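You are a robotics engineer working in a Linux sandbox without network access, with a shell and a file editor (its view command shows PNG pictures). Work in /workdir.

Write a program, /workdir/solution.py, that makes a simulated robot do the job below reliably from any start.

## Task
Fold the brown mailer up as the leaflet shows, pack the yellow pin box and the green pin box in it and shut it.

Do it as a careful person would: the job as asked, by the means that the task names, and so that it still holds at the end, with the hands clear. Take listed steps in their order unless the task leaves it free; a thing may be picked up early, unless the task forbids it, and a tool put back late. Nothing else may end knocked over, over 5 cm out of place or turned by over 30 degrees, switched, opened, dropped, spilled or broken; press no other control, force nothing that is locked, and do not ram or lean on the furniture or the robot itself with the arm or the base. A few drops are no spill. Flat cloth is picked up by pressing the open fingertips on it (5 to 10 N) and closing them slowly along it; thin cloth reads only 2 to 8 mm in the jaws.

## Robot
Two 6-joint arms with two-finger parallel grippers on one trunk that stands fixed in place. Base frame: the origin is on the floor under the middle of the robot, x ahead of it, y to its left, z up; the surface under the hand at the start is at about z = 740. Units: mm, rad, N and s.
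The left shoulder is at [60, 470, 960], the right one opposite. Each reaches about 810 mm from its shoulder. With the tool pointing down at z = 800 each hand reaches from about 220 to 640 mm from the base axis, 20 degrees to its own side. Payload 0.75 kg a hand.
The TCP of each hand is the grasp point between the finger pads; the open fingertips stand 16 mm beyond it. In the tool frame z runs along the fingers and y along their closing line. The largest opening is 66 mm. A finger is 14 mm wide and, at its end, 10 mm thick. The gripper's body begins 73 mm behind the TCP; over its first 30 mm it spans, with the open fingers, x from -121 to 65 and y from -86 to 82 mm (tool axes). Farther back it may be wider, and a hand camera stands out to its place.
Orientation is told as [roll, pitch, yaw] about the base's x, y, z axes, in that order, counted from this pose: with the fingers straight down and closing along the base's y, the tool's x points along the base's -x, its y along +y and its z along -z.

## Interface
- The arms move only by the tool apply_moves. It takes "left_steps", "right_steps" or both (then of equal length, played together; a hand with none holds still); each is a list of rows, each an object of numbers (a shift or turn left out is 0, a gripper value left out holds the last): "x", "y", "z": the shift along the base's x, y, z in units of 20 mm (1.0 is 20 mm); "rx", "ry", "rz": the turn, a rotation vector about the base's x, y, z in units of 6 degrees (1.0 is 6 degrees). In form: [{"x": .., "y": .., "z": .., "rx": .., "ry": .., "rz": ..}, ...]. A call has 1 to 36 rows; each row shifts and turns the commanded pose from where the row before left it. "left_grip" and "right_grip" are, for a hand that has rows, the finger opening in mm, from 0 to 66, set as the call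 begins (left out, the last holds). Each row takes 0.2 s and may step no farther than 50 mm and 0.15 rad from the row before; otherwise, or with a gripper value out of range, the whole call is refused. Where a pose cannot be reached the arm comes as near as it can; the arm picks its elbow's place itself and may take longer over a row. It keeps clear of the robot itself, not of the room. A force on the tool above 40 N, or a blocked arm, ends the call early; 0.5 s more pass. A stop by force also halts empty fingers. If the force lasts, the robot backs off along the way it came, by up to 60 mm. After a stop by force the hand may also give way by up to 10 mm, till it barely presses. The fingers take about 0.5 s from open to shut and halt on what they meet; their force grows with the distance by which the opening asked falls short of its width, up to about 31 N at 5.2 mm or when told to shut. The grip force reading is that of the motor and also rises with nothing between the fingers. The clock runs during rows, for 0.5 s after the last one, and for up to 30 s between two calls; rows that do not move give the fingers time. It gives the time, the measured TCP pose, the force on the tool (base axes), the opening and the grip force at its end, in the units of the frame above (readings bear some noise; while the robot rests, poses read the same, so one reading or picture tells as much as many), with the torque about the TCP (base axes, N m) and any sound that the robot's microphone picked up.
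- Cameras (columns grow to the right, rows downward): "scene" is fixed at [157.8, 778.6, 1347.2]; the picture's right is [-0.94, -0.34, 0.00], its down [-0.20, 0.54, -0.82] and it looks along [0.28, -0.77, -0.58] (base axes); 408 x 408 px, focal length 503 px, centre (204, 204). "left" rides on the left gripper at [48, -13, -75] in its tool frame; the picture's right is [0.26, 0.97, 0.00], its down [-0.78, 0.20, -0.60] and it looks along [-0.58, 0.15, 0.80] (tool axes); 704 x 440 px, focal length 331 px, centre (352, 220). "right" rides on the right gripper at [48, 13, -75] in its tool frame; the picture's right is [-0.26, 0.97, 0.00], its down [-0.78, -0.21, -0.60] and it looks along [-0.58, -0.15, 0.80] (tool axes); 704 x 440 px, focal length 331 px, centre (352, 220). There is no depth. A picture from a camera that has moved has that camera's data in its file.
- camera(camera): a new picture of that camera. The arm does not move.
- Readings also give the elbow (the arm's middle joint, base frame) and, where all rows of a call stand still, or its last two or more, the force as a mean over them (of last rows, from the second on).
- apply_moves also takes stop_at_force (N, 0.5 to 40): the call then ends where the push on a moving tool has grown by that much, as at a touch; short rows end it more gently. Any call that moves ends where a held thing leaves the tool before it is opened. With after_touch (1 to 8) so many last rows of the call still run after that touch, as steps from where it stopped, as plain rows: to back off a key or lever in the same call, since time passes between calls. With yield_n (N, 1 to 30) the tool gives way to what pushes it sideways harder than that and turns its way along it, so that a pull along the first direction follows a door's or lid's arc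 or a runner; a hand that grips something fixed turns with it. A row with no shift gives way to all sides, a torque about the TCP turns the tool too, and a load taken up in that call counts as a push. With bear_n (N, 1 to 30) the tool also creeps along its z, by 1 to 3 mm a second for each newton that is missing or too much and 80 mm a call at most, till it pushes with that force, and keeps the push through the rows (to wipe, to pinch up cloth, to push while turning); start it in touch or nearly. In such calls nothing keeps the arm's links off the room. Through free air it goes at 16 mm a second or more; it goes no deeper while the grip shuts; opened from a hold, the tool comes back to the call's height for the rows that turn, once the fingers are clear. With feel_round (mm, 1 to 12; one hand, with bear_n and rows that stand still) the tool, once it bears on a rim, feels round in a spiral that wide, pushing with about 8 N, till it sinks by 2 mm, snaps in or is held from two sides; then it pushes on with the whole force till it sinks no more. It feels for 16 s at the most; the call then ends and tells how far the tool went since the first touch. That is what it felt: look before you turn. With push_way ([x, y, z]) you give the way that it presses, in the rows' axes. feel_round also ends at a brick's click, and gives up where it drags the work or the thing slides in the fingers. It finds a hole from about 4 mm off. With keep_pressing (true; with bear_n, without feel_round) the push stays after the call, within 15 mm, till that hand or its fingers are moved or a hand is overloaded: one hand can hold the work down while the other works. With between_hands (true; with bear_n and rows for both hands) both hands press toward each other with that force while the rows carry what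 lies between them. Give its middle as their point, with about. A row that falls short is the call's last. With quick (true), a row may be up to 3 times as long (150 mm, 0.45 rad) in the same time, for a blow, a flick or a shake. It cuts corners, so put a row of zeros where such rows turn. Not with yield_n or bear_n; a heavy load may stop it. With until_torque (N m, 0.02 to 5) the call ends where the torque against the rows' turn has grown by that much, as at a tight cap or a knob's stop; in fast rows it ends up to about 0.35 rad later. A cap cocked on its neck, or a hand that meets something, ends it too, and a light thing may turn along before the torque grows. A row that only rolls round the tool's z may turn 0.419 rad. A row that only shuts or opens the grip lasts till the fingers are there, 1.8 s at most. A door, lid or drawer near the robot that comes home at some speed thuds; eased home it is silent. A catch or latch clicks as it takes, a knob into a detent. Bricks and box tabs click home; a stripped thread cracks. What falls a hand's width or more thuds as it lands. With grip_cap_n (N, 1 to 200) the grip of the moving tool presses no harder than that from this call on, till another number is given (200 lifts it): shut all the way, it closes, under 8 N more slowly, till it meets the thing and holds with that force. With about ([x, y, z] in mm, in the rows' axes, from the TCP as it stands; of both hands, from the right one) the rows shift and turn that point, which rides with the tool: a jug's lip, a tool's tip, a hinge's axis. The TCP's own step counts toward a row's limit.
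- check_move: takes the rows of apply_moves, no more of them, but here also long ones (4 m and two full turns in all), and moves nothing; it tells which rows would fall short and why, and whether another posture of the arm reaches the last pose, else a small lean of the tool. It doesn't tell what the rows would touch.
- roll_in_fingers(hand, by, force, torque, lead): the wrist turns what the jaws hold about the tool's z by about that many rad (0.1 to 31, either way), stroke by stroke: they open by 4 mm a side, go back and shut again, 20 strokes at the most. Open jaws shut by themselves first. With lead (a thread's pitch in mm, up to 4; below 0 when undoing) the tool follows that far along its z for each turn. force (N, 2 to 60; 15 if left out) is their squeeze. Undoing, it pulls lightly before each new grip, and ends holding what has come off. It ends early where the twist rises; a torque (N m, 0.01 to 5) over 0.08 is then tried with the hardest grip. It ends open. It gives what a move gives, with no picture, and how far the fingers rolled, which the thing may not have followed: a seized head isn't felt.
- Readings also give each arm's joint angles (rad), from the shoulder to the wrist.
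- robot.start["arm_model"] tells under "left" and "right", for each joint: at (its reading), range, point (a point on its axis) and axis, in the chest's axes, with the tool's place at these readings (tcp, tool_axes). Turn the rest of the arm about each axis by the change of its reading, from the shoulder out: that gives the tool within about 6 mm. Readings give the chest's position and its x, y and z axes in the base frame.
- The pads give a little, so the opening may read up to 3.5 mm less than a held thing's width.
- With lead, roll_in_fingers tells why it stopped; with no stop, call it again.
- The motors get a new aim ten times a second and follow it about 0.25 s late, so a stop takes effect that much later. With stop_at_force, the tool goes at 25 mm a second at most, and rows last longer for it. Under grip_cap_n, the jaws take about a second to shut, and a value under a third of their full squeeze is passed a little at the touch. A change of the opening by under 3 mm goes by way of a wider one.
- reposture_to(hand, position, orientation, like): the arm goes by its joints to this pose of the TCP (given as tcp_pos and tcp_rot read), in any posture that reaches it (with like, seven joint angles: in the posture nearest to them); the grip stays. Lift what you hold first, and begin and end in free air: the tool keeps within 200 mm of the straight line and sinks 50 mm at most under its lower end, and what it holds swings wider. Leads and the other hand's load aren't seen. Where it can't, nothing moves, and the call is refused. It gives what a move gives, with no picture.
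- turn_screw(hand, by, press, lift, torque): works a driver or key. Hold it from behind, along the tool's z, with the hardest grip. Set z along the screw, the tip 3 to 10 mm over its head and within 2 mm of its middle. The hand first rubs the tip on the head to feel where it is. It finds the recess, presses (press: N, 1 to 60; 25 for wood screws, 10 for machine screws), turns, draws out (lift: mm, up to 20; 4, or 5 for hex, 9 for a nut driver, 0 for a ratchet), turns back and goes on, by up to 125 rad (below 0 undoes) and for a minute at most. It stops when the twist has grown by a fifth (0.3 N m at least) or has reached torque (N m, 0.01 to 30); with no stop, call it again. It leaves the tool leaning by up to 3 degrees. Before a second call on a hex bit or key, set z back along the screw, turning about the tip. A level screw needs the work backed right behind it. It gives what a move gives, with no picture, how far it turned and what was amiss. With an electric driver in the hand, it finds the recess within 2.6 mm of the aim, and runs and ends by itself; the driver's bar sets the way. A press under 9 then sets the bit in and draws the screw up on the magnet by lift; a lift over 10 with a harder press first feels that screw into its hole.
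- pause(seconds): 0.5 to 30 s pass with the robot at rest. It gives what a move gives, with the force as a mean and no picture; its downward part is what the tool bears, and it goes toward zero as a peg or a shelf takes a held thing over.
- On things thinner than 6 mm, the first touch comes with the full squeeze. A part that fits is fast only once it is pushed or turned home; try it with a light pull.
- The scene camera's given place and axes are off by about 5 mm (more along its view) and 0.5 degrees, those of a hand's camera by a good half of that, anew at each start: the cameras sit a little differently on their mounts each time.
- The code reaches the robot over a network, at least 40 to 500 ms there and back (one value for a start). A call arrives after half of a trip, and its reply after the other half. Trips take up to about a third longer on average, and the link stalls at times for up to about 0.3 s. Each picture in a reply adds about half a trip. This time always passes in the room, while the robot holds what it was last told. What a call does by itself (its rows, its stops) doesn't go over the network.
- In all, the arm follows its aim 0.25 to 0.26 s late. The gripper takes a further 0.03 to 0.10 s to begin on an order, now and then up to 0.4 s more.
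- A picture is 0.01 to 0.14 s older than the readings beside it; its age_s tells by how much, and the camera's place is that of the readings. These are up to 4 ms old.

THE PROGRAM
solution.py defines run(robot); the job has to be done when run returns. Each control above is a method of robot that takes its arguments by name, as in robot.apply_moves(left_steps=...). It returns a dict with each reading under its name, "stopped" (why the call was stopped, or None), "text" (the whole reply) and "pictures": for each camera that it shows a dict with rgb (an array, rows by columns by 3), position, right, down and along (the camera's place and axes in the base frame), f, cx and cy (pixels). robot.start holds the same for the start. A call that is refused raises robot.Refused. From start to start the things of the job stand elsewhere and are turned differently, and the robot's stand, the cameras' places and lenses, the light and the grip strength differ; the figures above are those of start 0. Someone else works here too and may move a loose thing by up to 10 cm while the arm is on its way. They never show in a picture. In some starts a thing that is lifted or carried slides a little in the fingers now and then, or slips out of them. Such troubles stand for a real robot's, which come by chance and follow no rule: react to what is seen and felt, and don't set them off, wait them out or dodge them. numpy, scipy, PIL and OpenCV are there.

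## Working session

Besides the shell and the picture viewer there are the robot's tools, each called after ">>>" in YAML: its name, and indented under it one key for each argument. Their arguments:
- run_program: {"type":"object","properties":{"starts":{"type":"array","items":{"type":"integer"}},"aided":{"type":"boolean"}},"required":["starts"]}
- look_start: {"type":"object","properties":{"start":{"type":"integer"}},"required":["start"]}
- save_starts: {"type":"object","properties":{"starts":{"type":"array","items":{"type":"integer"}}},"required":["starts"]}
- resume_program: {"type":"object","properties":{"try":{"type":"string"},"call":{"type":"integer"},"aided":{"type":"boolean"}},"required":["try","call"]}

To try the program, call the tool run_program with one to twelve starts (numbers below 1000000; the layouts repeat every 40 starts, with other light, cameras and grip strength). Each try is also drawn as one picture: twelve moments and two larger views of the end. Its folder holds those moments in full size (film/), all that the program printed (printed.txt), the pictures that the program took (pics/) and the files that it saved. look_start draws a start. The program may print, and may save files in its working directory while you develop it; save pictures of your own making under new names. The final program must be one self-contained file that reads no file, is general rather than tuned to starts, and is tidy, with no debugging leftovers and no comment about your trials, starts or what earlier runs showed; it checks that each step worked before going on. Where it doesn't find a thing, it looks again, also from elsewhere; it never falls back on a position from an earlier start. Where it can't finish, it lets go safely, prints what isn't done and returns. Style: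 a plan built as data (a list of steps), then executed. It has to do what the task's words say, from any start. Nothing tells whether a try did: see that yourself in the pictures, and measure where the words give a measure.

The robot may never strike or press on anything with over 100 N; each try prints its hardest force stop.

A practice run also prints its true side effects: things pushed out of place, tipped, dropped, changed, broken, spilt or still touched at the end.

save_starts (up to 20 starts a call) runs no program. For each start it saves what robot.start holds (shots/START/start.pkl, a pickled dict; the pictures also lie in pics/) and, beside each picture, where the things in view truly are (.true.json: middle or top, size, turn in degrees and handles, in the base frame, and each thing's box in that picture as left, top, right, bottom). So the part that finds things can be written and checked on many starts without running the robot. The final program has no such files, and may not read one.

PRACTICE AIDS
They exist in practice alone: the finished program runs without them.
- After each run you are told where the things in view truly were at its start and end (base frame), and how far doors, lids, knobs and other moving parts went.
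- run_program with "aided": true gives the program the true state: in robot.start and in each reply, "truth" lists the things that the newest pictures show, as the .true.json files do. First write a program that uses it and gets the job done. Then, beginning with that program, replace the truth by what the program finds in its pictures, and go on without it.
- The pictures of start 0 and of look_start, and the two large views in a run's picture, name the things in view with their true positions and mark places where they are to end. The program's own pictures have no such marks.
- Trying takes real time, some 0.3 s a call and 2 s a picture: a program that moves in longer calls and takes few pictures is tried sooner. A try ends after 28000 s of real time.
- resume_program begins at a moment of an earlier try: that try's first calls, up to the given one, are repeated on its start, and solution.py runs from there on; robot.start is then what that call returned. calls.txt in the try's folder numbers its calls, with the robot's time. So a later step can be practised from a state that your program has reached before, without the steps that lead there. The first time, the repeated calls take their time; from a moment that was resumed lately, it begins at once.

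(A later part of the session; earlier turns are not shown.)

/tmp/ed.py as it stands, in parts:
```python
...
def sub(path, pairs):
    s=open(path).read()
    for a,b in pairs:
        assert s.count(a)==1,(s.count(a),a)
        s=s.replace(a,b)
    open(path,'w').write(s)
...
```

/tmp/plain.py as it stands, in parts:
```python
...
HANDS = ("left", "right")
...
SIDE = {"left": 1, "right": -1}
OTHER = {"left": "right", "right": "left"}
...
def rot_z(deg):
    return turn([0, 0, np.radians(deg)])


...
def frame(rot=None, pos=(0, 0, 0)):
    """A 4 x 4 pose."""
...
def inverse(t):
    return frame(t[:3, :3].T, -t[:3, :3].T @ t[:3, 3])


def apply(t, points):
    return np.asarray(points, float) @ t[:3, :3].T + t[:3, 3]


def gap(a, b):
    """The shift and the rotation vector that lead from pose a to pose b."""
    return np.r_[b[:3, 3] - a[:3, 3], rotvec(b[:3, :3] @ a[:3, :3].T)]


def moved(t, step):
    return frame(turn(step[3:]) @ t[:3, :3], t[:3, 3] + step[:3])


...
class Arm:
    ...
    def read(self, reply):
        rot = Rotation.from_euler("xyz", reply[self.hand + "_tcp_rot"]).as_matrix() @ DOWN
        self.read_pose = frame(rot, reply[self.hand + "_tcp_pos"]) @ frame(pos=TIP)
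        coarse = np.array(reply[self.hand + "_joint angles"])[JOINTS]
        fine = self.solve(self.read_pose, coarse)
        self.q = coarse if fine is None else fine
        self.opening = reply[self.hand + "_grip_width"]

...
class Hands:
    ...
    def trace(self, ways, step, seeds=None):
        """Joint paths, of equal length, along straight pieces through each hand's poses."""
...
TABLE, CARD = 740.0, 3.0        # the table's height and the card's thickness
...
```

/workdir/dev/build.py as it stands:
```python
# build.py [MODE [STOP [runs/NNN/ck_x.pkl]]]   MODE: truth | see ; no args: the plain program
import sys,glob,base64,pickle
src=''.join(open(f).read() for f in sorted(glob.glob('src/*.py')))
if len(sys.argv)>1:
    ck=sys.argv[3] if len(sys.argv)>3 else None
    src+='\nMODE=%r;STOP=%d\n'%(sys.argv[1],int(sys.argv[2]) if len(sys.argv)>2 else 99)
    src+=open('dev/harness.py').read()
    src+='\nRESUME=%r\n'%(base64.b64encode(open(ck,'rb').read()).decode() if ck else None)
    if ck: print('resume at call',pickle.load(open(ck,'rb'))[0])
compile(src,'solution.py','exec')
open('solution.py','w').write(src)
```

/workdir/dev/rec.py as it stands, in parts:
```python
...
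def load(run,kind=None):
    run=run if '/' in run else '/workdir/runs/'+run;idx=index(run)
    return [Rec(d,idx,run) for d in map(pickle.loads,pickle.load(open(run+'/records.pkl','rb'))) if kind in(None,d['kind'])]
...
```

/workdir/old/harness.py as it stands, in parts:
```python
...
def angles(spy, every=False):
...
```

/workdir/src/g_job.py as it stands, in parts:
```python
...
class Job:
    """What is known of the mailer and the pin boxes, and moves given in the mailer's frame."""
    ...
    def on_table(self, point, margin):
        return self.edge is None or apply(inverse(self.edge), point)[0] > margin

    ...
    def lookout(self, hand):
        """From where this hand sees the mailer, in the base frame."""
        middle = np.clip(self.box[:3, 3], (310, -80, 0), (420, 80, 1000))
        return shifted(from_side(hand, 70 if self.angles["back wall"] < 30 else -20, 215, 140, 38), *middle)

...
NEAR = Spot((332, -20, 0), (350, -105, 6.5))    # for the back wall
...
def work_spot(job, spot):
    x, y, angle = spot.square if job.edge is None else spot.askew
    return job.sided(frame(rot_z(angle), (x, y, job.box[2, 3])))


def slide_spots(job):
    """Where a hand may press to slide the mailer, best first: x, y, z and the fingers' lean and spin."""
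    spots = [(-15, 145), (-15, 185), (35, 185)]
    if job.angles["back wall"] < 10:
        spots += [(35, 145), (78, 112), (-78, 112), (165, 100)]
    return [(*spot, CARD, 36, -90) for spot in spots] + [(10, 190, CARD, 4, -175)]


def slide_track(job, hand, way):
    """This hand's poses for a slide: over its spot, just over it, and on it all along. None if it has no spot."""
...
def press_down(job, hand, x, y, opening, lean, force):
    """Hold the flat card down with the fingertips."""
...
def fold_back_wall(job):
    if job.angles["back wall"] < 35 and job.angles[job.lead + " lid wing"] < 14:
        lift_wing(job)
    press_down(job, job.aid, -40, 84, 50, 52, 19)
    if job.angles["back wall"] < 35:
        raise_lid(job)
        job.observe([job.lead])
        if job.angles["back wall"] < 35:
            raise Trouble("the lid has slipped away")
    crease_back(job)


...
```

View /tmp/m.png

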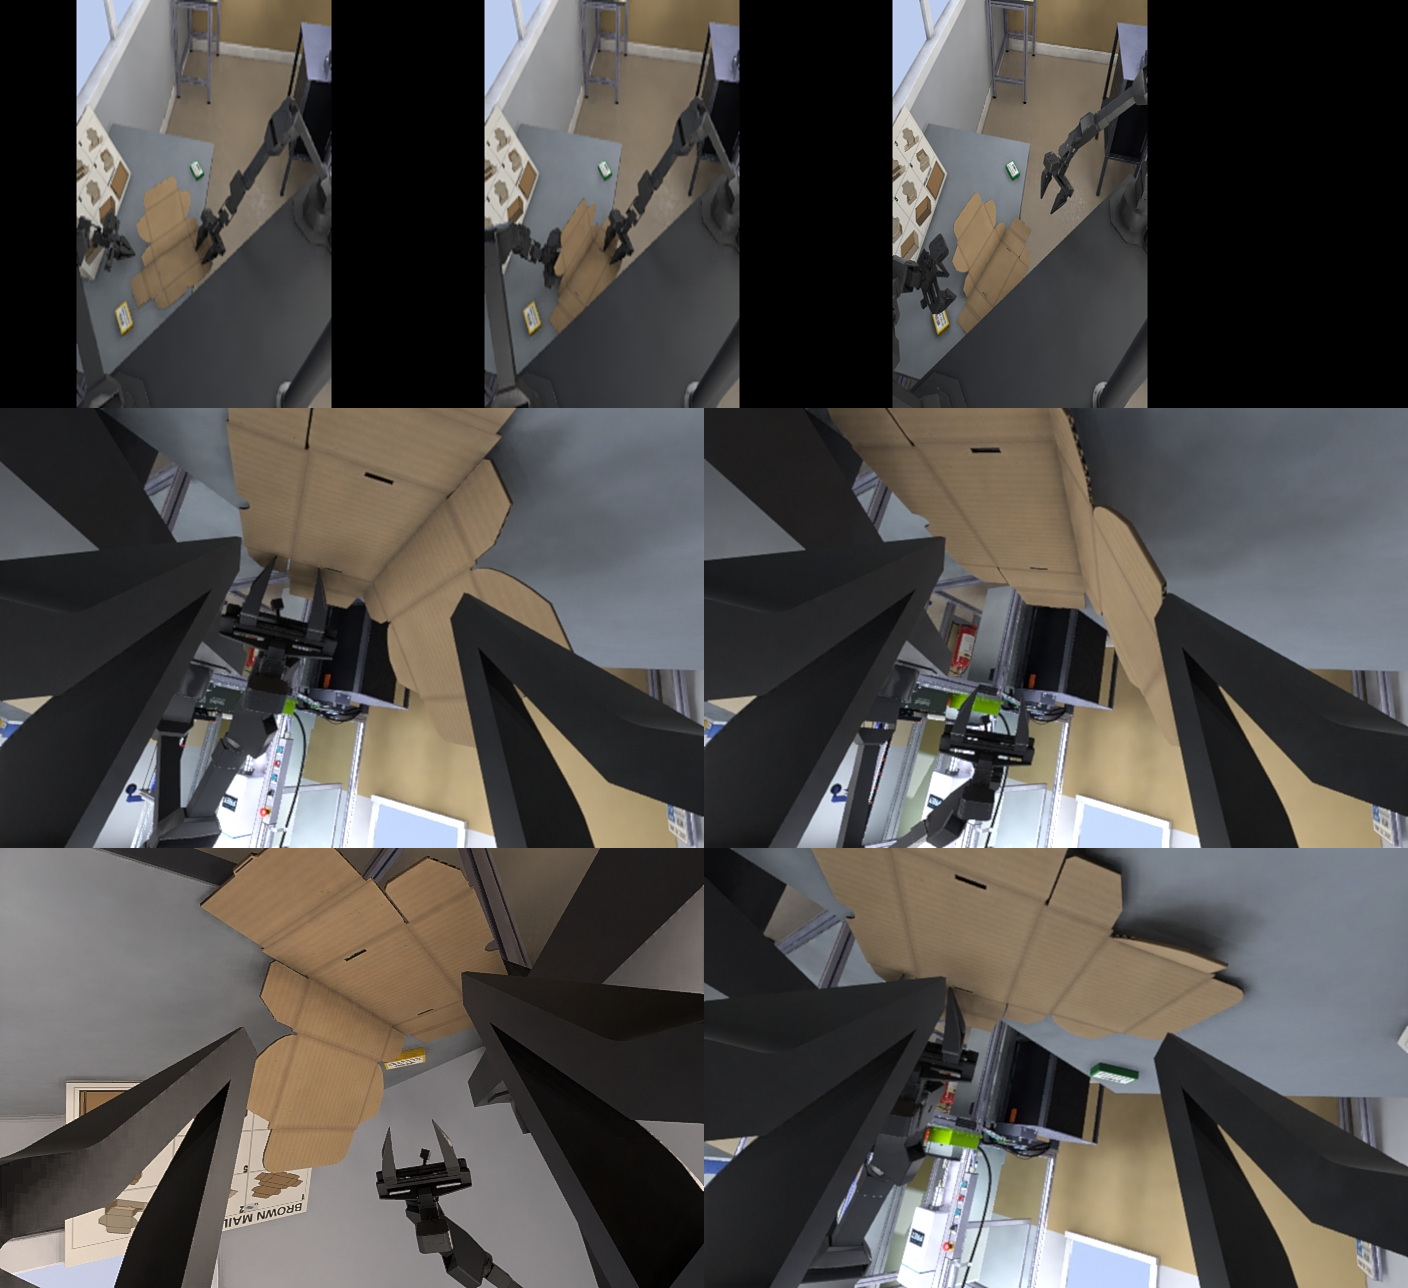

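```bash
cd /workdir && grep -H "^edge" runs/*/brief.txt; python - <<'E'
import json,glob
for s in range(40):
    f=glob.glob('shots/%d/pics/*.true.json'%s)
    T={}
    for x in f:
        d=json.load(open(x))
        t=d if isinstance(d,list) else d.get('things',d)
        for e in t: T[e['name']]=e
    m=T.get('brown mailer');l=T.get('leaflet')
    print(s,m and (m['centre'][:2],m['yaw']+90),l and (l['centre'][:2],l['yaw']+90), end=' | ' if s%2==0 else '\n')
E
sed -n '/^def spot_edge/,/^def /p' src/*.py; cat src/d_mailer.py
```

```text
runs/067_start14/brief.txt:edge 44 235
runs/067_start14/brief.txt:edge 44 236
runs/067_start54/brief.txt:edge 44 235
runs/067_start54/brief.txt:edge 44 235
0 ([300.0, 71.0], 9.0) None | 1 ([317.0, -20.0], -26.0) None
2 ([278.0, 32.0], -5.0) None | 3 ([325.0, 134.0], -30.0) None
4 ([374.0, -205.0], 22.0) None | 5 ([283.0, -135.0], 22.0) None
6 ([356.0, 46.0], 28.0) None | 7 ([337.0, 56.0], -12.0) None
8 ([416.0, -185.0], -40.0) None | 9 ([344.0, 20.0], -33.0) None
10 ([302.0, 39.0], -18.0) None | 11 ([352.0, 0.0], 2.0) None
12 ([298.0, 23.0], -26.0) None | 13 ([328.0, 42.0], 15.0) None
14 ([411.0, 76.0], 51.0) None | 15 ([309.0, 18.0], 22.0) None
16 ([340.0, -134.0], 2.0) None | 17 ([355.0, -75.0], -20.0) None
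18 ([360.0, 20.0], -4.0) None | 19 ([349.0, -22.0], 7.0) None
20 ([349.0, -162.0], -7.0) None | 21 ([290.0, -56.0], 28.0) None
22 ([380.0, -181.0], -12.0) None | 23 ([302.0, 27.0], 7.0) None
24 ([312.0, -47.0], 15.0) None | 25 ([384.0, -187.0], 12.0) None
26 ([287.0, -38.0], 21.0) None | 27 ([308.0, -68.0], 14.0) None
28 ([321.0, -28.0], -10.0) None | 29 ([327.0, -52.0], -6.0) None
30 ([360.0, -201.0], 1.0) None | 31 ([349.0, -130.0], 5.0) None
32 ([306.0, -8.0], 7.0) None | 33 ([366.0, -154.0], 10.0) None
34 ([325.0, -43.0], 2.0) None | 35 ([353.0, -51.0], -35.0) None
36 ([357.0, -146.0], -29.0) None | 37 ([370.0, -165.0], 21.0) None
38 ([343.0, 13.0], -2.0) None | 39 ([330.0, -141.0], 5.0) None
def spot_edge(views, box):
    """The table's edge, if it runs through the space in front of the robot: a frame with x pointing onto the table."""
    points = table_grid(TABLE, 10)[19:50, 42:98].reshape(-1, 3)
    outline = apply(box, np.c_[OUTLINE, np.zeros(len(OUTLINE))])[:, :2].astype(np.float32)
    points = points[[cv2.pointPolygonTest(outline, tuple(point[:2]), True) < -15 for point in points]]
    floor = np.zeros(len(points))
    for view in views:      # the floor is warmer in tint than the table
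        warm = np.clip((view.tint[..., 0] - view.casts[view.name][0] + 0.38) / 0.1, -1, 1)
        floor += view.read_off(warm * (view.light > 55) * (1 - view.own_fingers()), points)
    best, edge = 100, None
    for angle in range(-70, 71, 2):
        order = np.argsort(points @ rot_z(angle)[:, 0])
        cut_off = np.cumsum(np.clip(floor, -1, 1)[order])
        if cut_off.max() > best:
            best, edge = cut_off.max(), frame(rot_z(angle), points[order[cut_off.argmax()]])
    return edge


# ------------------------------------------------------------------ poses of the fingertips

PAD = np.array([[x, y, 0] for x in (-7, 7) for y in (-9.5, 9.5)])      # corners of the shut fingers' end


def tool(pos, lean=0, toward=0, spin=0):


# ------------------------------------------------------------------ the mailer as a jointed model

def crease_table():
    """Each panel's parent, and a point on its crease and the crease's direction in the flat blank."""
    table = {"front wall": ("base", (-51.5, 0), (0, 1)), "back wall": ("base", (51.5, 0), (0, -1)),
             "lid": ("back wall", (106.3, 0), (0, -1)), "tuck flap": ("lid", (206.1, 0), (0, -1))}
    for hand, side in SIDE.items():
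        for name, parent, y in (("front ear", "front wall", 89.8), ("back ear", "back wall", 89.8),
                                ("lid wing", "lid", 82.0), ("outer wall", "base", 93.2),
                                ("wall top", hand + " outer wall", 148.2), ("inner wall", hand + " wall top", 155.2)):
            table[hand + " " + name] = (parent, (0, side * y), (side, 0))
    return table


CREASES = crease_table()


@lru_cache(maxsize=4096)
def hinge(name, angle):
    _, point, axis = CREASES[name]
    rot, point = turn(np.radians(angle) * vec(*axis, 0)), vec(*point, CARD / 2)
    return frame(rot, point - rot @ point)


def panel_pose(name, angles):
    """Takes points of the flat blank to where this panel has them, in the mailer's frame."""
    if name == "base":
        return np.eye(4)
    return panel_pose(CREASES[name][0], angles) @ hinge(name, angles.get(name, 0.0))


def lineage(name):
    """The creases between a panel and the base."""
    return [] if name == "base" else [name] + lineage(CREASES[name][0])


def panel_table():
    """Each panel's corners in the flat blank."""
    def symmetric(half):
        return half + [(x, -y) for x, y in half[::-1]]

    table = {"base": symmetric([(-51.5, 93.2), (51.5, 93.2)]),
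             "front wall": symmetric([(-106.3, 89.8), (-51.5, 89.8)]),
             "back wall": symmetric([(51.5, 89.8), (106.3, 89.8)]),
             "lid": symmetric([(106.3, 82), (206.1, 82)]),
             "tuck flap": symmetric([(206.1, 77.5), (236, 77.5), (244.8, 75), (251.6, 69), (255.8, 60.4)])}
    ear = [(53, 89.8), (53, 134), (56, 137.2), (88.3, 137.2), (103, 112), (104.3, 89.8)]
    sided = {"back ear": ear, "front ear": [(-x, y) for x, y in ear[::-1]],
             "lid wing": [(110, 82), (116.8, 100.7), (129, 112.9), (151.7, 128.1), (184.2, 128.1), (200.1, 82)],
             "outer wall": [(-51.5, 93.2), (-51.5, 148.2), (51.5, 148.2), (51.5, 93.2)],
             "wall top": [(-48.9, 148.2), (-48.6, 155.2), (48.6, 155.2), (48.9, 148.2)],
             "inner wall": [(-48.6, 155.2), (-45.8, 208.1), (45.8, 208.1), (48.6, 155.2)]}
    for name, corners in sided.items():
        table["left " + name] = corners
        table["right " + name] = [(x, -y) for x, y in corners[::-1]]
    return {name: np.array(corners, float) for name, corners in table.items()}


def slab(corners, height):
    return np.array([(x, y, z) for z in (0, height) for x, y in corners], float)


def rim_samples(corners):
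    """Points along a panel's edges on both faces, each with its edge's direction and a direction out of the card."""
    samples = []
    for a, b in zip(corners, np.roll(corners, -1, 0)):
        length, along = np.linalg.norm(b - a), unit(b - a)
        out = vec(along[1], -along[0]) * np.sign((a - corners.mean(0)) @ (along[1], -along[0]))
        samples += [[(*(a + along * s), z), (*along, 0), (*out, np.sign(z - 1))]
                    for s in np.arange(2.5, length - 2, 4) for z in (0, CARD)]
    return np.array(samples)


PANELS = panel_table()
SLABS = {name: slab(corners, CARD) for name, corners in PANELS.items()}
RIMS = {name: rim_samples(corners) for name, corners in PANELS.items()}
```

```bash
cd /workdir && cat /tmp/ed.py; python - <<'E'
import sys; sys.path.insert(0,'/tmp')
from ed import sub
sub('src/g_job.py',[
('''    return [(*spot, CARD, 36, -90) for spot in spots] + [(10, 190, CARD, 4, -175)]
''','''    on_floor = [(x, 80, CARD, 52, -90) for x in (0, 20)] if job.angles["back wall"] <= 70 else []
    return [(*spot, CARD, 36, -90) for spot in spots] + [(10, 190, CARD, 4, -175)] + on_floor
'''),
('''    press_down(job, job.aid, -40, 84, 50, 52, 19)
''','''    # Both fingertips must bear, or the mailer swivels; a front wall that overhangs the table gives way under them.
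    x, opening = (-40, 50) if job.on_table(apply(job.box, (-70, SIDE[job.aid] * 84, 0)), 10) else (-21, 44)
    press_down(job, job.aid, x, 84, opening, 52, 19)
'''),
])
E
python dev/build.py see 6 && python dev/dry.py 14 2>&1 | tail -5
```

```text
import re
def sub(path, pairs):
    s=open(path).read()
    for a,b in pairs:
        assert s.count(a)==1,(s.count(a),a)
        s=s.replace(a,b)
    open(path,'w').write(s)
def roles(path, names):
    s=open(path).read()
    for n in names:
        i=s.index('def %s('%n);j=s.find('\n\n\n',i);j=len(s) if j<0 else j
        body=s[i:j].replace('"right"','job.lead').replace('"left"','job.aid')
        s=s[:i]+body+s[j:]
    open(path,'w').write(s)
14 ok t599 n274 parky[312. 370.] {'press_down:1116': {'r j1': 0}, 'press_down:1117': {'r j1': 0}, 'fold_ear:1377': {'r j1': -3, 'l shelf': -2, 'r shelf': -2}, 'fold_ear:1379': {'r j1': -1}, 'pack:1706': {'r j1': -2}, 'tuck_lid_in:1545': {'r j1': -1}, 'tuck_lid_in:1546': {'r j1': 0}}
```

```bash
cd /workdir && cat dev/dry.py
```

```text
# dry run of the plan on an ideal robot: dry.py [-c] STARTS
import sys,pickle,os,numpy as np,traceback,glob,json
from scipy.spatial.transform import Rotation as Rot
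from scipy.spatial import cKDTree
sys.path.insert(0,'/workdir/dev');import shape
SRC=''.join(open(f).read() for f in sorted(glob.glob('/workdir/src/*.py')));open('/tmp/plain.py','w').write(SRC)
COLL='-c' in sys.argv
def dry(S):
    G={};exec(compile(SRC,'/tmp/plain.py','exec'),G);frame,apply,inverse=G['frame'],G['apply'],G['inverse']
    st=pickle.load(open(f'/workdir/shots/{S}/start.pkl','rb'))
    T={t['name']:t for c in('scene','left','right') for t in json.load(open(f'/workdir/shots/{S}/pics/000_{c}.true.json'))['things']}
    cur={};orig=G['Arm'].rows_for;NOW={};W={};LOW=[];J=[];notes=[]
    def rows_for(self,path): cur[self.hand]=(self,path);return orig(self,path)
    G['Arm'].rows_for=rows_for;G['Arm'].learn=lambda s,b:None
    m=T['brown mailer']
    G['spot_blank']=lambda v:frame(G['rot_z']((m['yaw']+180)%180-90),[*m['centre'][:2],740]);G['learn_casts']=lambda *a:0;G['spot_edge']=lambda *a:frame(G['rot_z'](45),(161,161,740)) if S==14 else None
    G['spot_pin']=lambda v,n,f:J[0].pins.get(n,frame(G['rot_z'](T[n+' pin box']['yaw']),[*T[n+' pin box']['centre'][:2],740]))
    G['fit_mailer']=lambda v,b,a,u:G['Fit'](b,a,1);G['Hands'].look=lambda s,n:None
    def survey(job):
        for stop in G['SURVEY']: job.hands.move({h:G['survey_pose'](job,h,*stop) for h in G['HANDS']},step=45)
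        return []
    G['survey']=survey;G['PLAN'][3]=G['PLAN'][3]._replace(action=survey)
    if os.environ.get('OFF'):
        def bring(job,x,closely): job.box=G['slid'](G['work_spot'](job,x),*map(float,os.environ['OFF'].split(',')));job.observe()
        G['bring']=bring
    def pinch(job,h,a,b,what): job.hands.grip({h:(a+b)/2})
    G['Job'].pinch=pinch
    def where(): 
        f=[x for x in traceback.extract_stack() if x.filename=='/tmp/plain.py' and x.name not in('move','play','_send','_call','grip','carry','pinch','bear')];return '%s:%d'%(f[-1].name,f[-1].lineno)
    def get_clear(job):
        e=sys.exc_info()[1];raise SystemExit('%s %s'%(e,[(x.name,x.lineno) for x in traceback.extract_tb(e.__traceback__) if x.name not in('move','trace','carry_out')]))
    G['get_clear']=get_clear
    def cloud(a,q,w):
        P,Jc,pts=a.forward(q+a.offset);B=apply(P,shape.body(a.hand));F=apply(P,shape.fingers(w))
        ring=np.array([[np.cos(t),np.sin(t)] for t in np.arange(0,6.28,.5)]);ax=G["unit"](pts[3]-pts[4]);u=np.cross(ax,[0,0,1]);u/=np.linalg.norm(u);v=np.cross(ax,u)
        return F,np.vstack([B]+[pts[4]+ax*s+32*ring@np.array([u,v]) for s in range(0,280,12)])
    def check(k,last):
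        worst={};job=J[0];key=where()
        for i in range(max(len(cur[h][1]) for h in('left','right') if h+'_steps' in k)):
            for h in('left','right'):
                if h+'_steps' not in k: continue
                q=cur[h][1][i];NOW[h]=cloud(cur[h][0],q,k.get(h+'_grip',last[h+'_grip_width']));P=np.vstack(NOW[h])
                mg=np.minimum(q-G['Arm'].LOWER,G['Arm'].UPPER-q)
                for name,d in(('shelf',np.maximum(P[:,0]-188,np.maximum(P[:,2]-838,792-P[:,2])).min()-8),('table',NOW[h][1][:,2].min()-745),('j%d'%mg.argmin(),(mg.min()-.12)*100)):
                    worst[h[0]+' '+name]=min(worst.get(h[0]+' '+name,99),d)
                if not key.startswith(('pick','park','pack')): LOW.append((key,P[P[:,2]<740+22]))
                if COLL and job.box is not None:
                    P=apply(inverse(job.box),P)
                    for kk,nn in shape.LONG.items():
                        pp=G['panel_pose'](nn,job.angles)
                        if nn not in job.unsure and not any(G['CREASES'].get(G['CREASES'][nn][0],[0])[0]==u or G['CREASES'][nn][0]==u for u in job.unsure) and (pp[2,2]<.99 or pp[2,3]>9):
                            dd=shape.panel_dist(G,P,nn,job.angles);worst[h[0]+':'+kk]=min(worst.get(h[0]+':'+kk,99),dd.min()-3)
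                            if '-v' in sys.argv and dd.min()<1 and kk[1:]=='w' and (key,kk) not in notes: notes.append((key,kk));print(key,kk,round(job.angles[nn]),P[dd.argmin()].round(),'tip',(inverse(job.box)@cur[h][0].forward(q)[0])[:3,3].round(),'in tool',apply(inverse(cur[h][0].forward(q)[0])@job.box,P[dd.argmin()]).round())
            if len(NOW)==2: worst['hands']=min(worst.get('hands',99),cKDTree(np.vstack(NOW['left'])[::2]).query(np.vstack(NOW['right'])[::2],distance_upper_bound=40)[0].min()-12)
        for a,v in worst.items():
            if v<0: W.setdefault(key,{})[a]=min(round(v),W.get(key,{}).get(a,0))
    class R:
        class Refused(Exception):pass
        start=st;last={k:v for k,v in st.items() if k!='pictures'};n=0
        def apply_moves(s,**k):
            r=dict(s.last);r['heard']='click' if k.get('grip_cap_n')==5 else '';s.n+=1
            if any(k.get(h+'_steps')==[{'x':0.0}] for h in('left','right')):
                r.update({h+'_grip_width':k[h+'_grip'] for h in('left','right') if h+'_grip' in k});r['time']+=1;s.last=r;return r
            if COLL or S==14 or step[0]<4 or step[0] in(12,13): check(k,r)
            for h in('left','right'):
                if h+'_steps' in k:
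                    a,p=cur[h];P=a.forward(p[-1])[0]@frame(pos=-G['TIP']);n=len(p);assert 0<n<=36
                    r[h+'_tcp_pos']=list(P[:3,3]);r[h+'_tcp_rot']=list(Rot.from_matrix(P[:3,:3]@G['DOWN']).as_euler('xyz'))
                    r[h+'_joint angles']=list(np.insert(p[-1],2,0));r[h+'_grip_width']=k.get(h+'_grip',r[h+'_grip_width'])
            r['time']+=.2*n+.7;s.last=r;return r
        def pause(s,seconds): s.last['time']+=seconds;return s.last
    r=R();job=G['Job'](r);J.append(job);step=[0]
    try:
        for k,s in enumerate(G['PLAN']):
            if not COLL and S!=14 and (3<k<12 or k>13):
                if k==4:
                    job.box=G['work_spot'](job,G['MIDDLE']);job.angles.update(shape.ang(F=90,B=88,lo=90,lt=80,li=99,ro=90,rt=80,ri=99));step[0]=k;job.observe()
                continue
            step[0]=k;n=r.n;G['carry_out'](job,s)
            if k==0 and '-l' in sys.argv: list(job.look_around())
            if r.n>n and k in(1,2): notes.append('park%s%s'%(s.arguments[0][0],job.pins[s.arguments[0]][:2,3].round()))
        print(S,'ok t%d n%d'%(r.last['time'],r.n),*notes,'' if COLL else W or '')
    except (SystemExit,G['Trouble']) as e: print(S,'FAIL step',step[0],e,*notes)
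    if COLL:
        for k,v in W.items():
            if os.environ.get('OFF'): v={a:b for a,b in v.items() if ':' not in a}
            if v: print('WARN',k,v)
        Z={}
        for key,P in LOW:
            P=P[abs(P[:,1]+20)>150]
            if len(P): Z.setdefault(key,[]).append(P)
        if '-z' in sys.argv:
            for key,P in Z.items(): P=np.vstack(P);print('LOW',key,'x',P[:,0].min().round(),P[:,0].max().round(),'|y|',abs(P[:,1]+20).max().round(),'z',(P[:,2].min()-740).round())
for S in [a for a in sys.argv[1:] if a[0]!='-']: dry(int(S))
```

```bash
cd /workdir && cat > /tmp/t_slide.py <<'E'
import pickle,glob,numpy as np
SRC=''.join(open(f).read() for f in sorted(glob.glob('/workdir/src/*.py')))
G={};exec(SRC,G);globals().update({k:v for k,v in G.items() if not k.startswith('__')})
class R: start=pickle.load(open('/workdir/shots/14/start.pkl','rb'))
for edge,lead in ((frame(rot_z(44),(169,163,740)),'left'),(frame(rot_z(-44),(169,-163,740)),'right'),(None,'right')):
  for ang in (0,10,20,27,35,45,-15):
    job=Job(R);job.edge=edge;job.lead,job.aid=lead,OTHER[lead];job.box=frame(pos=(0,0,740));job.angles['back wall']=58
    near=work_spot(job,NEAR);piv=frame(pos=(-10,SIDE[job.aid]*84,0))
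    job.box=frame(pos=(-8,-3*SIDE[lead],0))@near@piv@frame(rot_z(ang*SIDE[lead]))@inverse(piv)
    out=[]
    for it in range(4):
        for h in HANDS:
            a=job.arms[h];a.q=a.goal=job.hands.trace({h:[job.lookout(h)]},40)[h][-1]
        for share in (1,.6,.3):
            way=gap(job.box,near)*share
            tr={h:slide_track(job,h,way) for h in HANDS}
            if all(tr.values()): break
        else: out.append(('none',[h for h in tr if not tr[h]]));break
        out.append((share,[tuple(int(v) for v in (inverse(job.box)@tr[h][2])[:2,3]) for h in HANDS]));job.box=moved(job.box,way)
        if share==1:break
    print(lead,edge is not None,ang,out)
E
python /tmp/t_slide.py
```

```text
left True 0 [(1, [(-14, 139), (19, -75)])]
left True 10 [(1, [(-15, 139), (20, -75)])]
left True 20 [(1, [(33, 179), (21, -75)])]
left True 27 [(1, [(7, 183), (21, -75)])]
left True 35 [('none', ['left'])]
left True 45 [('none', ['left'])]
left True -15 [(1, [(-12, 139), (18, -75)])]
right True 0 [(1, [(19, 75), (-14, -139)])]
right True 10 [(1, [(20, 75), (-15, -139)])]
right True 20 [(1, [(21, 75), (33, -179)])]
right True 27 [(1, [(21, 75), (7, -183)])]
right True 35 [('none', ['right'])]
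right True 45 [('none', ['right'])]
right True -15 [(1, [(18, 75), (-12, -139)])]
right False 0 [(1, [(-15, 139), (-15, -139)])]
right False 10 [(1, [(-14, 139), (34, -179)])]
right False 20 [(1, [(-13, 139), (7, -183)])]
right False 27 [('none', ['right'])]
right False 35 [('none', ['right'])]
right False 45 [('none', ['right'])]
right False -15 [(1, [(-16, 139), (-13, -139)])]
```

>>> run_program:
  starts: [94,14,54,134,174]
  aided: true

```text
start 94: the program ran to its end; ended at 510 s after 299 calls; force stops 0; side effects: none; picture: runs/073_start94/film.png
truly, at the start (base frame, mm): brown mailer middle [411.0, 76.0, 741.0], turned -39.0 degrees; yellow pin box middle [302.0, 333.0, 748.0], turned -161.0 degrees; brown mailer inside top [413.0, 79.0, 743.0], turned -39.0 degrees; green pin box middle [596.0, -169.0, 748.0], turned -3.0 degrees; brown mailer left lid wing middle [431.0, 262.0, 741.0], turned to 0.0 degrees (shut 90.0, open 0.0); brown mailer tuck flap middle [556.0, 254.0, 741.0], turned to -0.0 degrees (shut 90.0, open 0.0); brown mailer lid middle [509.0, 197.0, 741.0], turned to -0.0 degrees (shut 90.0, open 0.0); brown mailer left back ear middle [373.0, 207.0, 741.0], turned to 0.0 degrees (shut 90.0, open 0.0); leaflet middle [707.0, 349.0, 873.0], turned -44.0 degrees; brown mailer back wall middle [461.0, 137.0, 741.0], turned to -0.0 degrees (shut 90.0, open 0.0); brown mailer left outer wall middle [317.0, 152.0, 741.0], turned to -0.0 degrees (shut 90.0, open 0.0); brown mailer left wall top middle [293.0, 172.0, 741.0], turned to -0.0 degrees (shut 90.0, open 0.0); brown mailer left inner wall middle [270.0, 191.0, 741.0], turned to -0.0 degrees (shut 90.0, open 0.0); brown mailer right lid wing middle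 [589.0, 133.0, 741.0], turned to 0.0 degrees (shut 90.0, open 0.0); brown mailer right back ear middle [547.0, 65.0, 741.0], turned to 0.0 degrees (shut 90.0, open 0.0); brown mailer left front ear middle [275.0, 87.0, 741.0], turned to -0.0 degrees (shut 90.0, open 0.0)
truly, at the end (base frame, mm): brown mailer middle [408.0, 106.0, 742.0], turned -74.0 degrees; yellow pin box middle [313.0, 369.0, 748.0], turned 179.0 degrees; brown mailer inside top [412.0, 108.0, 743.0], turned -74.0 degrees; green pin box middle [596.0, -169.0, 748.0], turned -3.0 degrees; brown mailer left back ear middle [452.0, 236.0, 742.0], turned to 0.0 degrees (shut 90.0, open 0.0); brown mailer left lid wing middle [531.0, 247.0, 742.0], turned to 0.1 degrees (shut 90.0, open 0.0); brown mailer right inner wall middle [457.0, -69.0, 742.0], turned to -0.0 degrees (shut 90.0, open 0.0); brown mailer right wall top middle [449.0, -40.0, 742.0], turned to -0.0 degrees (shut 90.0, open 0.0); brown mailer left inner wall middle [358.0, 281.0, 742.0], turned to 0.5 degrees (shut 90.0, open 0.0); brown mailer left wall top middle [366.0, 253.0, 742.0], turned to -0.1 degrees (shut 90.0, open 0.0); brown mailer left outer wall middle [375.0, 223.0, 742.0], turned to 0.0 degrees (shut 90.0, open 0.0); brown mailer right outer wall middle [441.0, -10.0, 742.0], turned to 0.0 degrees (shut 90.0, open 0.0); brown mailer right front ear middle [364.0, -23.0, 742.0], turned to 0.1 degrees (shut 90.0, open 0.0); brown mailer right back ear middle [513.0, 20.0, 742.0], turned to 0.0 degrees (shut 90.0, open 0.0); brown mailer lid middle [558.0, 149.0, 742.0], turned to 0.0 degrees (shut 90.0, open 0.0); brown mailer back wall middle [484.0, 128.0, 741.0], turned to 0.0 degrees (shut 90.0, open 0.0)
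truly, parts that move: brown mailer left lid wing turns from 90 (shut) to 0 (open) degrees: 0 at the start, 0 to 0.1 on the way, 0.1 at the end; brown mailer tuck flap turns from 90 (shut) to 0 (open) degrees: -0 at the start, -0 to -0 on the way, -0 at the end; brown mailer lid turns from 90 (shut) to 0 (open) degrees: -0 at the start, -0 to -0 on the way, 0 at the end; brown mailer left back ear turns from 90 (shut) to 0 (open) degrees: 0 at the start, 0 to 0.1 on the way, 0 at the end; brown mailer back wall turns from 90 (shut) to 0 (open) degrees: -0 at the start, -0 to 0.1 on the way, 0 at the end; brown mailer left outer wall turns from 90 (shut) to 0 (open) degrees: -0 at the start, -0.1 to -0 on the way, 0 at the end; brown mailer left wall top turns from 90 (shut) to 0 (open) degrees: -0 at the start, -0.5 to 0.9 on the way, -0.1 at the end; brown mailer left inner wall turns from 90 (shut) to 0 (open) degrees: -0 at the start, -0 to 0.6 on the way, 0.5 at the end
FAILED 3 lay the blank straight the mailer does not slide into place

start 14: the program ran to its end; ended at 535 s after 310 calls; force stops 0; side effects: none; picture: runs/073_start14/film.png
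truly, at the start (base frame, mm): brown mailer middle [411.0, 76.0, 741.0], turned -39.0 degrees; yellow pin box middle [302.0, 333.0, 748.0], turned -161.0 degrees; brown mailer inside top [413.0, 79.0, 743.0], turned -39.0 degrees; green pin box middle [596.0, -169.0, 748.0], turned -3.0 degrees; brown mailer left back ear middle [373.0, 207.0, 741.0], turned to 0.0 degrees (shut 90.0, open 0.0); brown mailer left lid wing middle [431.0, 262.0, 741.0], turned to 0.0 degrees (shut 90.0, open 0.0); brown mailer left outer wall middle [317.0, 152.0, 741.0], turned to -0.0 degrees (shut 90.0, open 0.0); brown mailer left wall top middle [293.0, 172.0, 741.0], turned to -0.0 degrees (shut 90.0, open 0.0); brown mailer back wall middle [461.0, 137.0, 741.0], turned to -0.0 degrees (shut 90.0, open 0.0); brown mailer left inner wall middle [270.0, 191.0, 741.0], turned to -0.0 degrees (shut 90.0, open 0.0); brown mailer lid middle [510.0, 197.0, 741.0], turned to -0.0 degrees (shut 90.0, open 0.0); brown mailer tuck flap middle [556.0, 254.0, 741.0], turned to -0.0 degrees (shut 90.0, open 0.0); brown mailer left front ear middle [275.0, 87.0, 741.0], turned to -0.0 degrees (shut 90.0, open 0.0); brown mailer front wall middle [361.0, 15.0, 741.0], turned to 0.0 degrees (shut 90.0, open 0.0); brown mailer right lid wing middle [589.0, 133.0, 741.0], turned to 0.0 degrees (shut 90.0, open 0.0); brown mailer right back ear middle [547.0, 65.0, 741.0], turned to 0.0 degrees (shut 90.0, open 0.0)
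truly, at the end (base frame, mm): brown mailer middle [419.0, 113.0, 742.0], turned -70.0 degrees; yellow pin box middle [312.0, 370.0, 748.0], turned 179.0 degrees; brown mailer inside top [423.0, 114.0, 743.0], turned -70.0 degrees; green pin box middle [596.0, -169.0, 748.0], turned -3.0 degrees; brown mailer left lid wing middle [532.0, 263.0, 742.0], turned to 0.0 degrees (shut 90.0, open 0.0); brown mailer left back ear middle [454.0, 245.0, 742.0], turned to 0.3 degrees (shut 90.0, open 0.0); brown mailer right inner wall middle [482.0, -58.0, 742.0], turned to -0.0 degrees (shut 90.0, open 0.0); brown mailer right wall top middle [472.0, -30.0, 742.0], turned to -0.0 degrees (shut 90.0, open 0.0); brown mailer left wall top middle [367.0, 256.0, 742.0], turned to -0.0 degrees (shut 90.0, open 0.0); brown mailer left inner wall middle [357.0, 284.0, 742.0], turned to 0.4 degrees (shut 90.0, open 0.0); brown mailer left outer wall middle [378.0, 227.0, 742.0], turned to 0.0 degrees (shut 90.0, open 0.0); brown mailer right outer wall middle [461.0, -1.0, 742.0], turned to 0.1 degrees (shut 90.0, open 0.0); brown mailer lid middle [566.0, 167.0, 742.0], turned to -0.0 degrees (shut 90.0, open 0.0); brown mailer back wall middle [494.0, 140.0, 742.0], turned to 0.0 degrees (shut 90.0, open 0.0); leaflet middle [707.0, 349.0, 873.0], turned -44.0 degrees; brown mailer right front ear middle [385.0, -19.0, 742.0], turned to 0.1 degrees (shut 90.0, open 0.0)
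truly, parts that move: brown mailer left back ear turns from 90 (shut) to 0 (open) degrees: 0 at the start, 0 to 0.3 on the way, 0.3 at the end; brown mailer left lid wing turns from 90 (shut) to 0 (open) degrees: 0 at the start, 0 to 0 on the way, 0 at the end; brown mailer left outer wall turns from 90 (shut) to 0 (open) degrees: -0 at the start, -0.1 to -0 on the way, 0 at the end; brown mailer left wall top turns from 90 (shut) to 0 (open) degrees: -0 at the start, -0.4 to 0.8 on the way, -0 at the end; brown mailer back wall turns from 90 (shut) to 0 (open) degrees: -0 at the start, -0 to 0.2 on the way, 0 at the end; brown mailer left inner wall turns from 90 (shut) to 0 (open) degrees: -0 at the start, -0 to 0.5 on the way, 0.4 at the end; brown mailer lid turns from 90 (shut) to 0 (open) degrees: -0 at the start, -0 to 0.1 on the way, -0 at the end; brown mailer tuck flap turns from 90 (shut) to 0 (open) degrees: -0 at the start, -0 to -0 on the way, -0 at the end
FAILED 3 lay the blank straight the mailer does not slide into place

start 54: the program ran to its end; ended at 506 s after 314 calls; force stops 0; side effects: none; picture: runs/073_start54/film.png
truly, at the start (base frame, mm): brown mailer middle [411.0, 76.0, 741.0], turned -39.0 degrees; yellow pin box middle [302.0, 333.0, 748.0], turned -161.0 degrees; brown mailer inside top [413.0, 79.0, 743.0], turned -39.0 degrees; green pin box middle [596.0, -169.0, 748.0], turned -3.0 degrees; brown mailer left back ear middle [373.0, 207.0, 741.0], turned to 0.0 degrees (shut 90.0, open 0.0); brown mailer left outer wall middle [317.0, 152.0, 741.0], turned to -0.0 degrees (shut 90.0, open 0.0); brown mailer left wall top middle [293.0, 172.0, 741.0], turned to -0.0 degrees (shut 90.0,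 open 0.0); brown mailer left lid wing middle [431.0, 262.0, 741.0], turned to 0.0 degrees (shut 90.0, open 0.0); brown mailer left inner wall middle [270.0, 191.0, 741.0], turned to -0.0 degrees (shut 90.0, open 0.0); brown mailer back wall middle [461.0, 137.0, 741.0], turned to -0.0 degrees (shut 90.0, open 0.0); brown mailer lid middle [510.0, 197.0, 741.0], turned to -0.0 degrees (shut 90.0, open 0.0); brown mailer left front ear middle [275.0, 87.0, 741.0], turned to -0.0 degrees (shut 90.0, open 0.0); brown mailer front wall middle [361.0, 15.0, 741.0], turned to 0.0 degrees (shut 90.0, open 0.0); brown mailer tuck flap middle [556.0, 254.0, 741.0], turned to -0.0 degrees (shut 90.0, open 0.0); brown mailer right back ear middle [547.0, 65.0, 741.0], turned to 0.0 degrees (shut 90.0, open 0.0); brown mailer right lid wing middle [589.0, 133.0, 741.0], turned to 0.0 degrees (shut 90.0, open 0.0)
truly, at the end (base frame, mm): brown mailer middle [405.0, 108.0, 742.0], turned -74.0 degrees; yellow pin box middle [314.0, 370.0, 748.0], turned -1.0 degrees; brown mailer inside top [409.0, 109.0, 743.0], turned -74.0 degrees; green pin box middle [596.0, -169.0, 748.0], turned -3.0 degrees; brown mailer left lid wing middle [529.0, 249.0, 742.0], turned to 0.1 degrees (shut 90.0, open 0.0); brown mailer left back ear middle [449.0, 237.0, 742.0], turned to 0.2 degrees (shut 90.0, open 0.0); brown mailer right inner wall middle [455.0, -67.0, 742.0], turned to -0.0 degrees (shut 90.0, open 0.0); brown mailer right wall top middle [446.0, -38.0, 742.0], turned to -0.0 degrees (shut 90.0, open 0.0); brown mailer left inner wall middle [356.0, 283.0, 742.0], turned to 0.4 degrees (shut 90.0, open 0.0); brown mailer left wall top middle [364.0, 254.0, 742.0], turned to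 0.2 degrees (shut 90.0, open 0.0); brown mailer left outer wall middle [372.0, 224.0, 742.0], turned to -0.0 degrees (shut 90.0, open 0.0); brown mailer right outer wall middle [438.0, -8.0, 742.0], turned to 0.0 degrees (shut 90.0, open 0.0); brown mailer lid middle [556.0, 151.0, 742.0], turned to 0.0 degrees (shut 90.0, open 0.0); brown mailer right front ear middle [361.0, -21.0, 742.0], turned to 0.1 degrees (shut 90.0, open 0.0); brown mailer right back ear middle [510.0, 21.0, 742.0], turned to 0.0 degrees (shut 90.0, open 0.0); brown mailer back wall middle [481.0, 130.0, 742.0], turned to -0.0 degrees (shut 90.0, open 0.0)
truly, parts that move: brown mailer left back ear turns from 90 (shut) to 0 (open) degrees: 0 at the start, 0 to 0.2 on the way, 0.2 at the end; brown mailer left outer wall turns from 90 (shut) to 0 (open) degrees: -0 at the start, -0.1 to 0.1 on the way, -0 at the end; brown mailer left wall top turns from 90 (shut) to 0 (open) degrees: -0 at the start, -0.5 to 0.7 on the way, 0.2 at the end; brown mailer left lid wing turns from 90 (shut) to 0 (open) degrees: 0 at the start, 0 to 0.1 on the way, 0.1 at the end; brown mailer left inner wall turns from 90 (shut) to 0 (open) degrees: -0 at the start, -0 to 0.5 on the way, 0.4 at the end; brown mailer back wall turns from 90 (shut) to 0 (open) degrees: -0 at the start, -0 to 0.1 on the way, -0 at the end; brown mailer lid turns from 90 (shut) to 0 (open) degrees: -0 at the start, -0 to -0 on the way, 0 at the end; brown mailer left front ear turns from 90 (shut) to 0 (open) degrees: -0 at the start, -0 to 0.1 on the way, 0 at the end
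FAILED 3 lay the blank straight the mailer does not slide into place

start 134: the program ran to its end; ended at 515 s after 306 calls; force stops 0; side effects: none; picture: runs/073_start134/film.png
truly, at the start (base frame, mm): brown mailer middle [411.0, 76.0, 741.0], turned -39.0 degrees; yellow pin box middle [302.0, 333.0, 748.0], turned -161.0 degrees; brown mailer inside top [413.0, 79.0, 743.0], turned -39.0 degrees; green pin box middle [596.0, -169.0, 748.0], turned -3.0 degrees; brown mailer left back ear middle [373.0, 207.0, 741.0], turned to 0.0 degrees (shut 90.0, open 0.0); brown mailer left outer wall middle [317.0, 152.0, 741.0], turned to -0.0 degrees (shut 90.0, open 0.0); brown mailer left wall top middle [293.0, 172.0, 741.0], turned to -0.0 degrees (shut 90.0, open 0.0); brown mailer left lid wing middle [431.0, 262.0, 741.0], turned to 0.0 degrees (shut 90.0, open 0.0); brown mailer left inner wall middle [270.0, 191.0, 741.0], turned to -0.0 degrees (shut 90.0, open 0.0); brown mailer back wall middle [461.0, 137.0, 741.0], turned to -0.0 degrees (shut 90.0, open 0.0); brown mailer lid middle [510.0, 197.0, 741.0], turned to -0.0 degrees (shut 90.0, open 0.0); brown mailer left front ear middle [275.0, 87.0, 741.0], turned to -0.0 degrees (shut 90.0, open 0.0); brown mailer tuck flap middle [556.0, 254.0, 741.0], turned to -0.0 degrees (shut 90.0, open 0.0); brown mailer front wall middle [361.0, 15.0, 741.0], turned to 0.0 degrees (shut 90.0, open 0.0); brown mailer right back ear middle [547.0, 65.0, 741.0], turned to 0.0 degrees (shut 90.0, open 0.0); brown mailer right lid wing middle [589.0, 133.0, 741.0], turned to 0.0 degrees (shut 90.0, open 0.0)
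truly, at the end (base frame, mm): brown mailer middle [419.0, 112.0, 742.0], turned -69.0 degrees; yellow pin box middle [315.0, 369.0, 748.0], turned 180.0 degrees; brown mailer inside top [422.0, 114.0, 743.0], turned -69.0 degrees; green pin box middle [596.0, -169.0, 748.0], turned -3.0 degrees; brown mailer left lid wing middle [528.0, 264.0, 742.0], turned to 0.0 degrees (shut 90.0, open 0.0); brown mailer left back ear middle [451.0, 245.0, 742.0], turned to 0.0 degrees (shut 90.0, open 0.0); brown mailer right inner wall middle [484.0, -57.0, 742.0], turned to -0.0 degrees (shut 90.0, open 0.0); brown mailer right wall top middle [473.0, -29.0, 742.0], turned to -0.0 degrees (shut 90.0, open 0.0); brown mailer left wall top middle [364.0, 254.0, 742.0], turned to 0.1 degrees (shut 90.0, open 0.0); brown mailer left outer wall middle [375.0, 225.0, 742.0], turned to -0.0 degrees (shut 90.0, open 0.0); brown mailer left inner wall middle [353.0, 282.0, 742.0], turned to 0.5 degrees (shut 90.0, open 0.0); brown mailer lid middle [565.0, 169.0, 742.0], turned to 0.0 degrees (shut 90.0, open 0.0); brown mailer right outer wall middle [462.0, -1.0, 742.0], turned to 0.0 degrees (shut 90.0, open 0.0); brown mailer back wall middle [492.0, 141.0, 742.0], turned to -0.0 degrees (shut 90.0, open 0.0); brown mailer right front ear middle [387.0, -20.0, 742.0], turned to 0.1 degrees (shut 90.0, open 0.0); leaflet middle [707.0, 349.0, 873.0], turned -44.0 degrees
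truly, parts that move: brown mailer left back ear turns from 90 (shut) to 0 (open) degrees: 0 at the start, 0 to 0 on the way, 0 at the end; brown mailer left outer wall turns from 90 (shut) to 0 (open) degrees: -0 at the start, -0.1 to -0 on the way, -0 at the end; brown mailer left wall top turns from 90 (shut) to 0 (open) degrees: -0 at the start, -0.5 to 0.9 on the way, 0.1 at the end; brown mailer left lid wing turns from 90 (shut) to 0 (open) degrees: 0 at the start, 0 to 0 on the way, 0 at the end; brown mailer left inner wall turns from 90 (shut) to 0 (open) degrees: -0 at the start, -0 to 0.6 on the way, 0.5 at the end; brown mailer back wall turns from 90 (shut) to 0 (open) degrees: -0 at the start, -0 to 0.2 on the way, -0 at the end; brown mailer lid turns from 90 (shut) to 0 (open) degrees: -0 at the start, -0 to -0 on the way, 0 at the end; brown mailer left front ear turns from 90 (shut) to 0 (open) degrees: -0 at the start, -0 to -0 on the way, 0 at the end
FAILED 3 lay the blank straight the mailer does not slide into place

start 174: the program ran to its end; ended at 449 s after 298 calls; force stops 0; side effects: none; picture: runs/073_start174/film.png
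truly, at the start (base frame, mm): brown mailer middle [411.0, 76.0, 741.0], turned -39.0 degrees; yellow pin box middle [302.0, 333.0, 748.0], turned -161.0 degrees; brown mailer inside top [413.0, 79.0, 743.0], turned -39.0 degrees; green pin box middle [596.0, -169.0, 748.0], turned -3.0 degrees; brown mailer left back ear middle [373.0, 207.0, 741.0], turned to 0.0 degrees (shut 90.0, open 0.0); brown mailer left outer wall middle [317.0, 152.0, 741.0], turned to -0.0 degrees (shut 90.0, open 0.0); brown mailer left wall top middle [293.0, 172.0, 741.0], turned to -0.0 degrees (shut 90.0, open 0.0); brown mailer left lid wing middle [431.0, 262.0, 741.0], turned to 0.0 degrees (shut 90.0, open 0.0); brown mailer left inner wall middle [270.0, 191.0, 741.0], turned to -0.0 degrees (shut 90.0, open 0.0); brown mailer back wall middle [461.0, 137.0, 741.0], turned to -0.0 degrees (shut 90.0, open 0.0); brown mailer lid middle [510.0, 197.0, 741.0], turned to -0.0 degrees (shut 90.0, open 0.0); brown mailer left front ear middle [275.0, 87.0, 741.0], turned to -0.0 degrees (shut 90.0, open 0.0); brown mailer front wall middle [361.0, 15.0, 741.0], turned to 0.0 degrees (shut 90.0, open 0.0); brown mailer tuck flap middle [556.0, 254.0, 741.0], turned to -0.0 degrees (shut 90.0, open 0.0); brown mailer right back ear middle [547.0, 65.0, 741.0], turned to 0.0 degrees (shut 90.0, open 0.0); brown mailer right lid wing middle [589.0, 133.0, 741.0], turned to 0.0 degrees (shut 90.0, open 0.0)
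truly, at the end (base frame, mm): brown mailer middle [408.0, 108.0, 742.0], turned -74.0 degrees; yellow pin box middle [315.0, 370.0, 748.0], turned 179.0 degrees; brown mailer inside top [412.0, 110.0, 743.0], turned -74.0 degrees; green pin box middle [596.0, -169.0, 748.0], turned -3.0 degrees; brown mailer left back ear middle [452.0, 238.0, 742.0], turned to 0.0 degrees (shut 90.0, open 0.0); brown mailer left lid wing middle [531.0, 250.0, 742.0], turned to 0.1 degrees (shut 90.0, open 0.0); brown mailer right inner wall middle [458.0, -66.0, 742.0], turned to -0.0 degrees (shut 90.0, open 0.0); brown mailer right wall top middle [450.0, -38.0, 742.0], turned to -0.0 degrees (shut 90.0, open 0.0); brown mailer left inner wall middle [358.0, 283.0, 742.0], turned to 0.4 degrees (shut 90.0, open 0.0); brown mailer left wall top middle [366.0, 255.0, 742.0], turned to 0.2 degrees (shut 90.0, open 0.0); brown mailer left outer wall middle [375.0, 225.0, 742.0], turned to -0.0 degrees (shut 90.0, open 0.0); brown mailer right outer wall middle [441.0, -8.0, 742.0], turned to 0.1 degrees (shut 90.0, open 0.0); brown mailer lid middle [559.0, 151.0, 742.0], turned to 0.0 degrees (shut 90.0, open 0.0); brown mailer right front ear middle [364.0, -21.0, 742.0], turned to 0.1 degrees (shut 90.0, open 0.0); brown mailer back wall middle [484.0, 130.0, 742.0], turned to -0.0 degrees (shut 90.0, open 0.0); brown mailer right back ear middle [514.0, 22.0, 742.0], turned to 0.0 degrees (shut 90.0, open 0.0)
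truly, parts that move: brown mailer left back ear turns from 90 (shut) to 0 (open) degrees: 0 at the start, 0 to 0 on the way, 0 at the end; brown mailer left outer wall turns from 90 (shut) to 0 (open) degrees: -0 at the start, -0.1 to -0 on the way, -0 at the end; brown mailer left wall top turns from 90 (shut) to 0 (open) degrees: -0 at the start, -0.5 to 0.9 on the way, 0.2 at the end; brown mailer left lid wing turns from 90 (shut) to 0 (open) degrees: 0 at the start, 0 to 0.1 on the way, 0.1 at the end; brown mailer left inner wall turns from 90 (shut) to 0 (open) degrees: -0 at the start, -0 to 0.6 on the way, 0.4 at the end; brown mailer back wall turns from 90 (shut) to 0 (open) degrees: -0 at the start, -0 to 0.1 on the way, -0 at the end; brown mailer lid turns from 90 (shut) to 0 (open) degrees: -0 at the start, -0 to -0 on the way, 0 at the end; brown mailer left front ear turns from 90 (shut) to 0 (open) degrees: -0 at the start, -0 to 0.1 on the way, 0 at the end
FAILED 3 lay the blank straight the mailer does not slide into place
```

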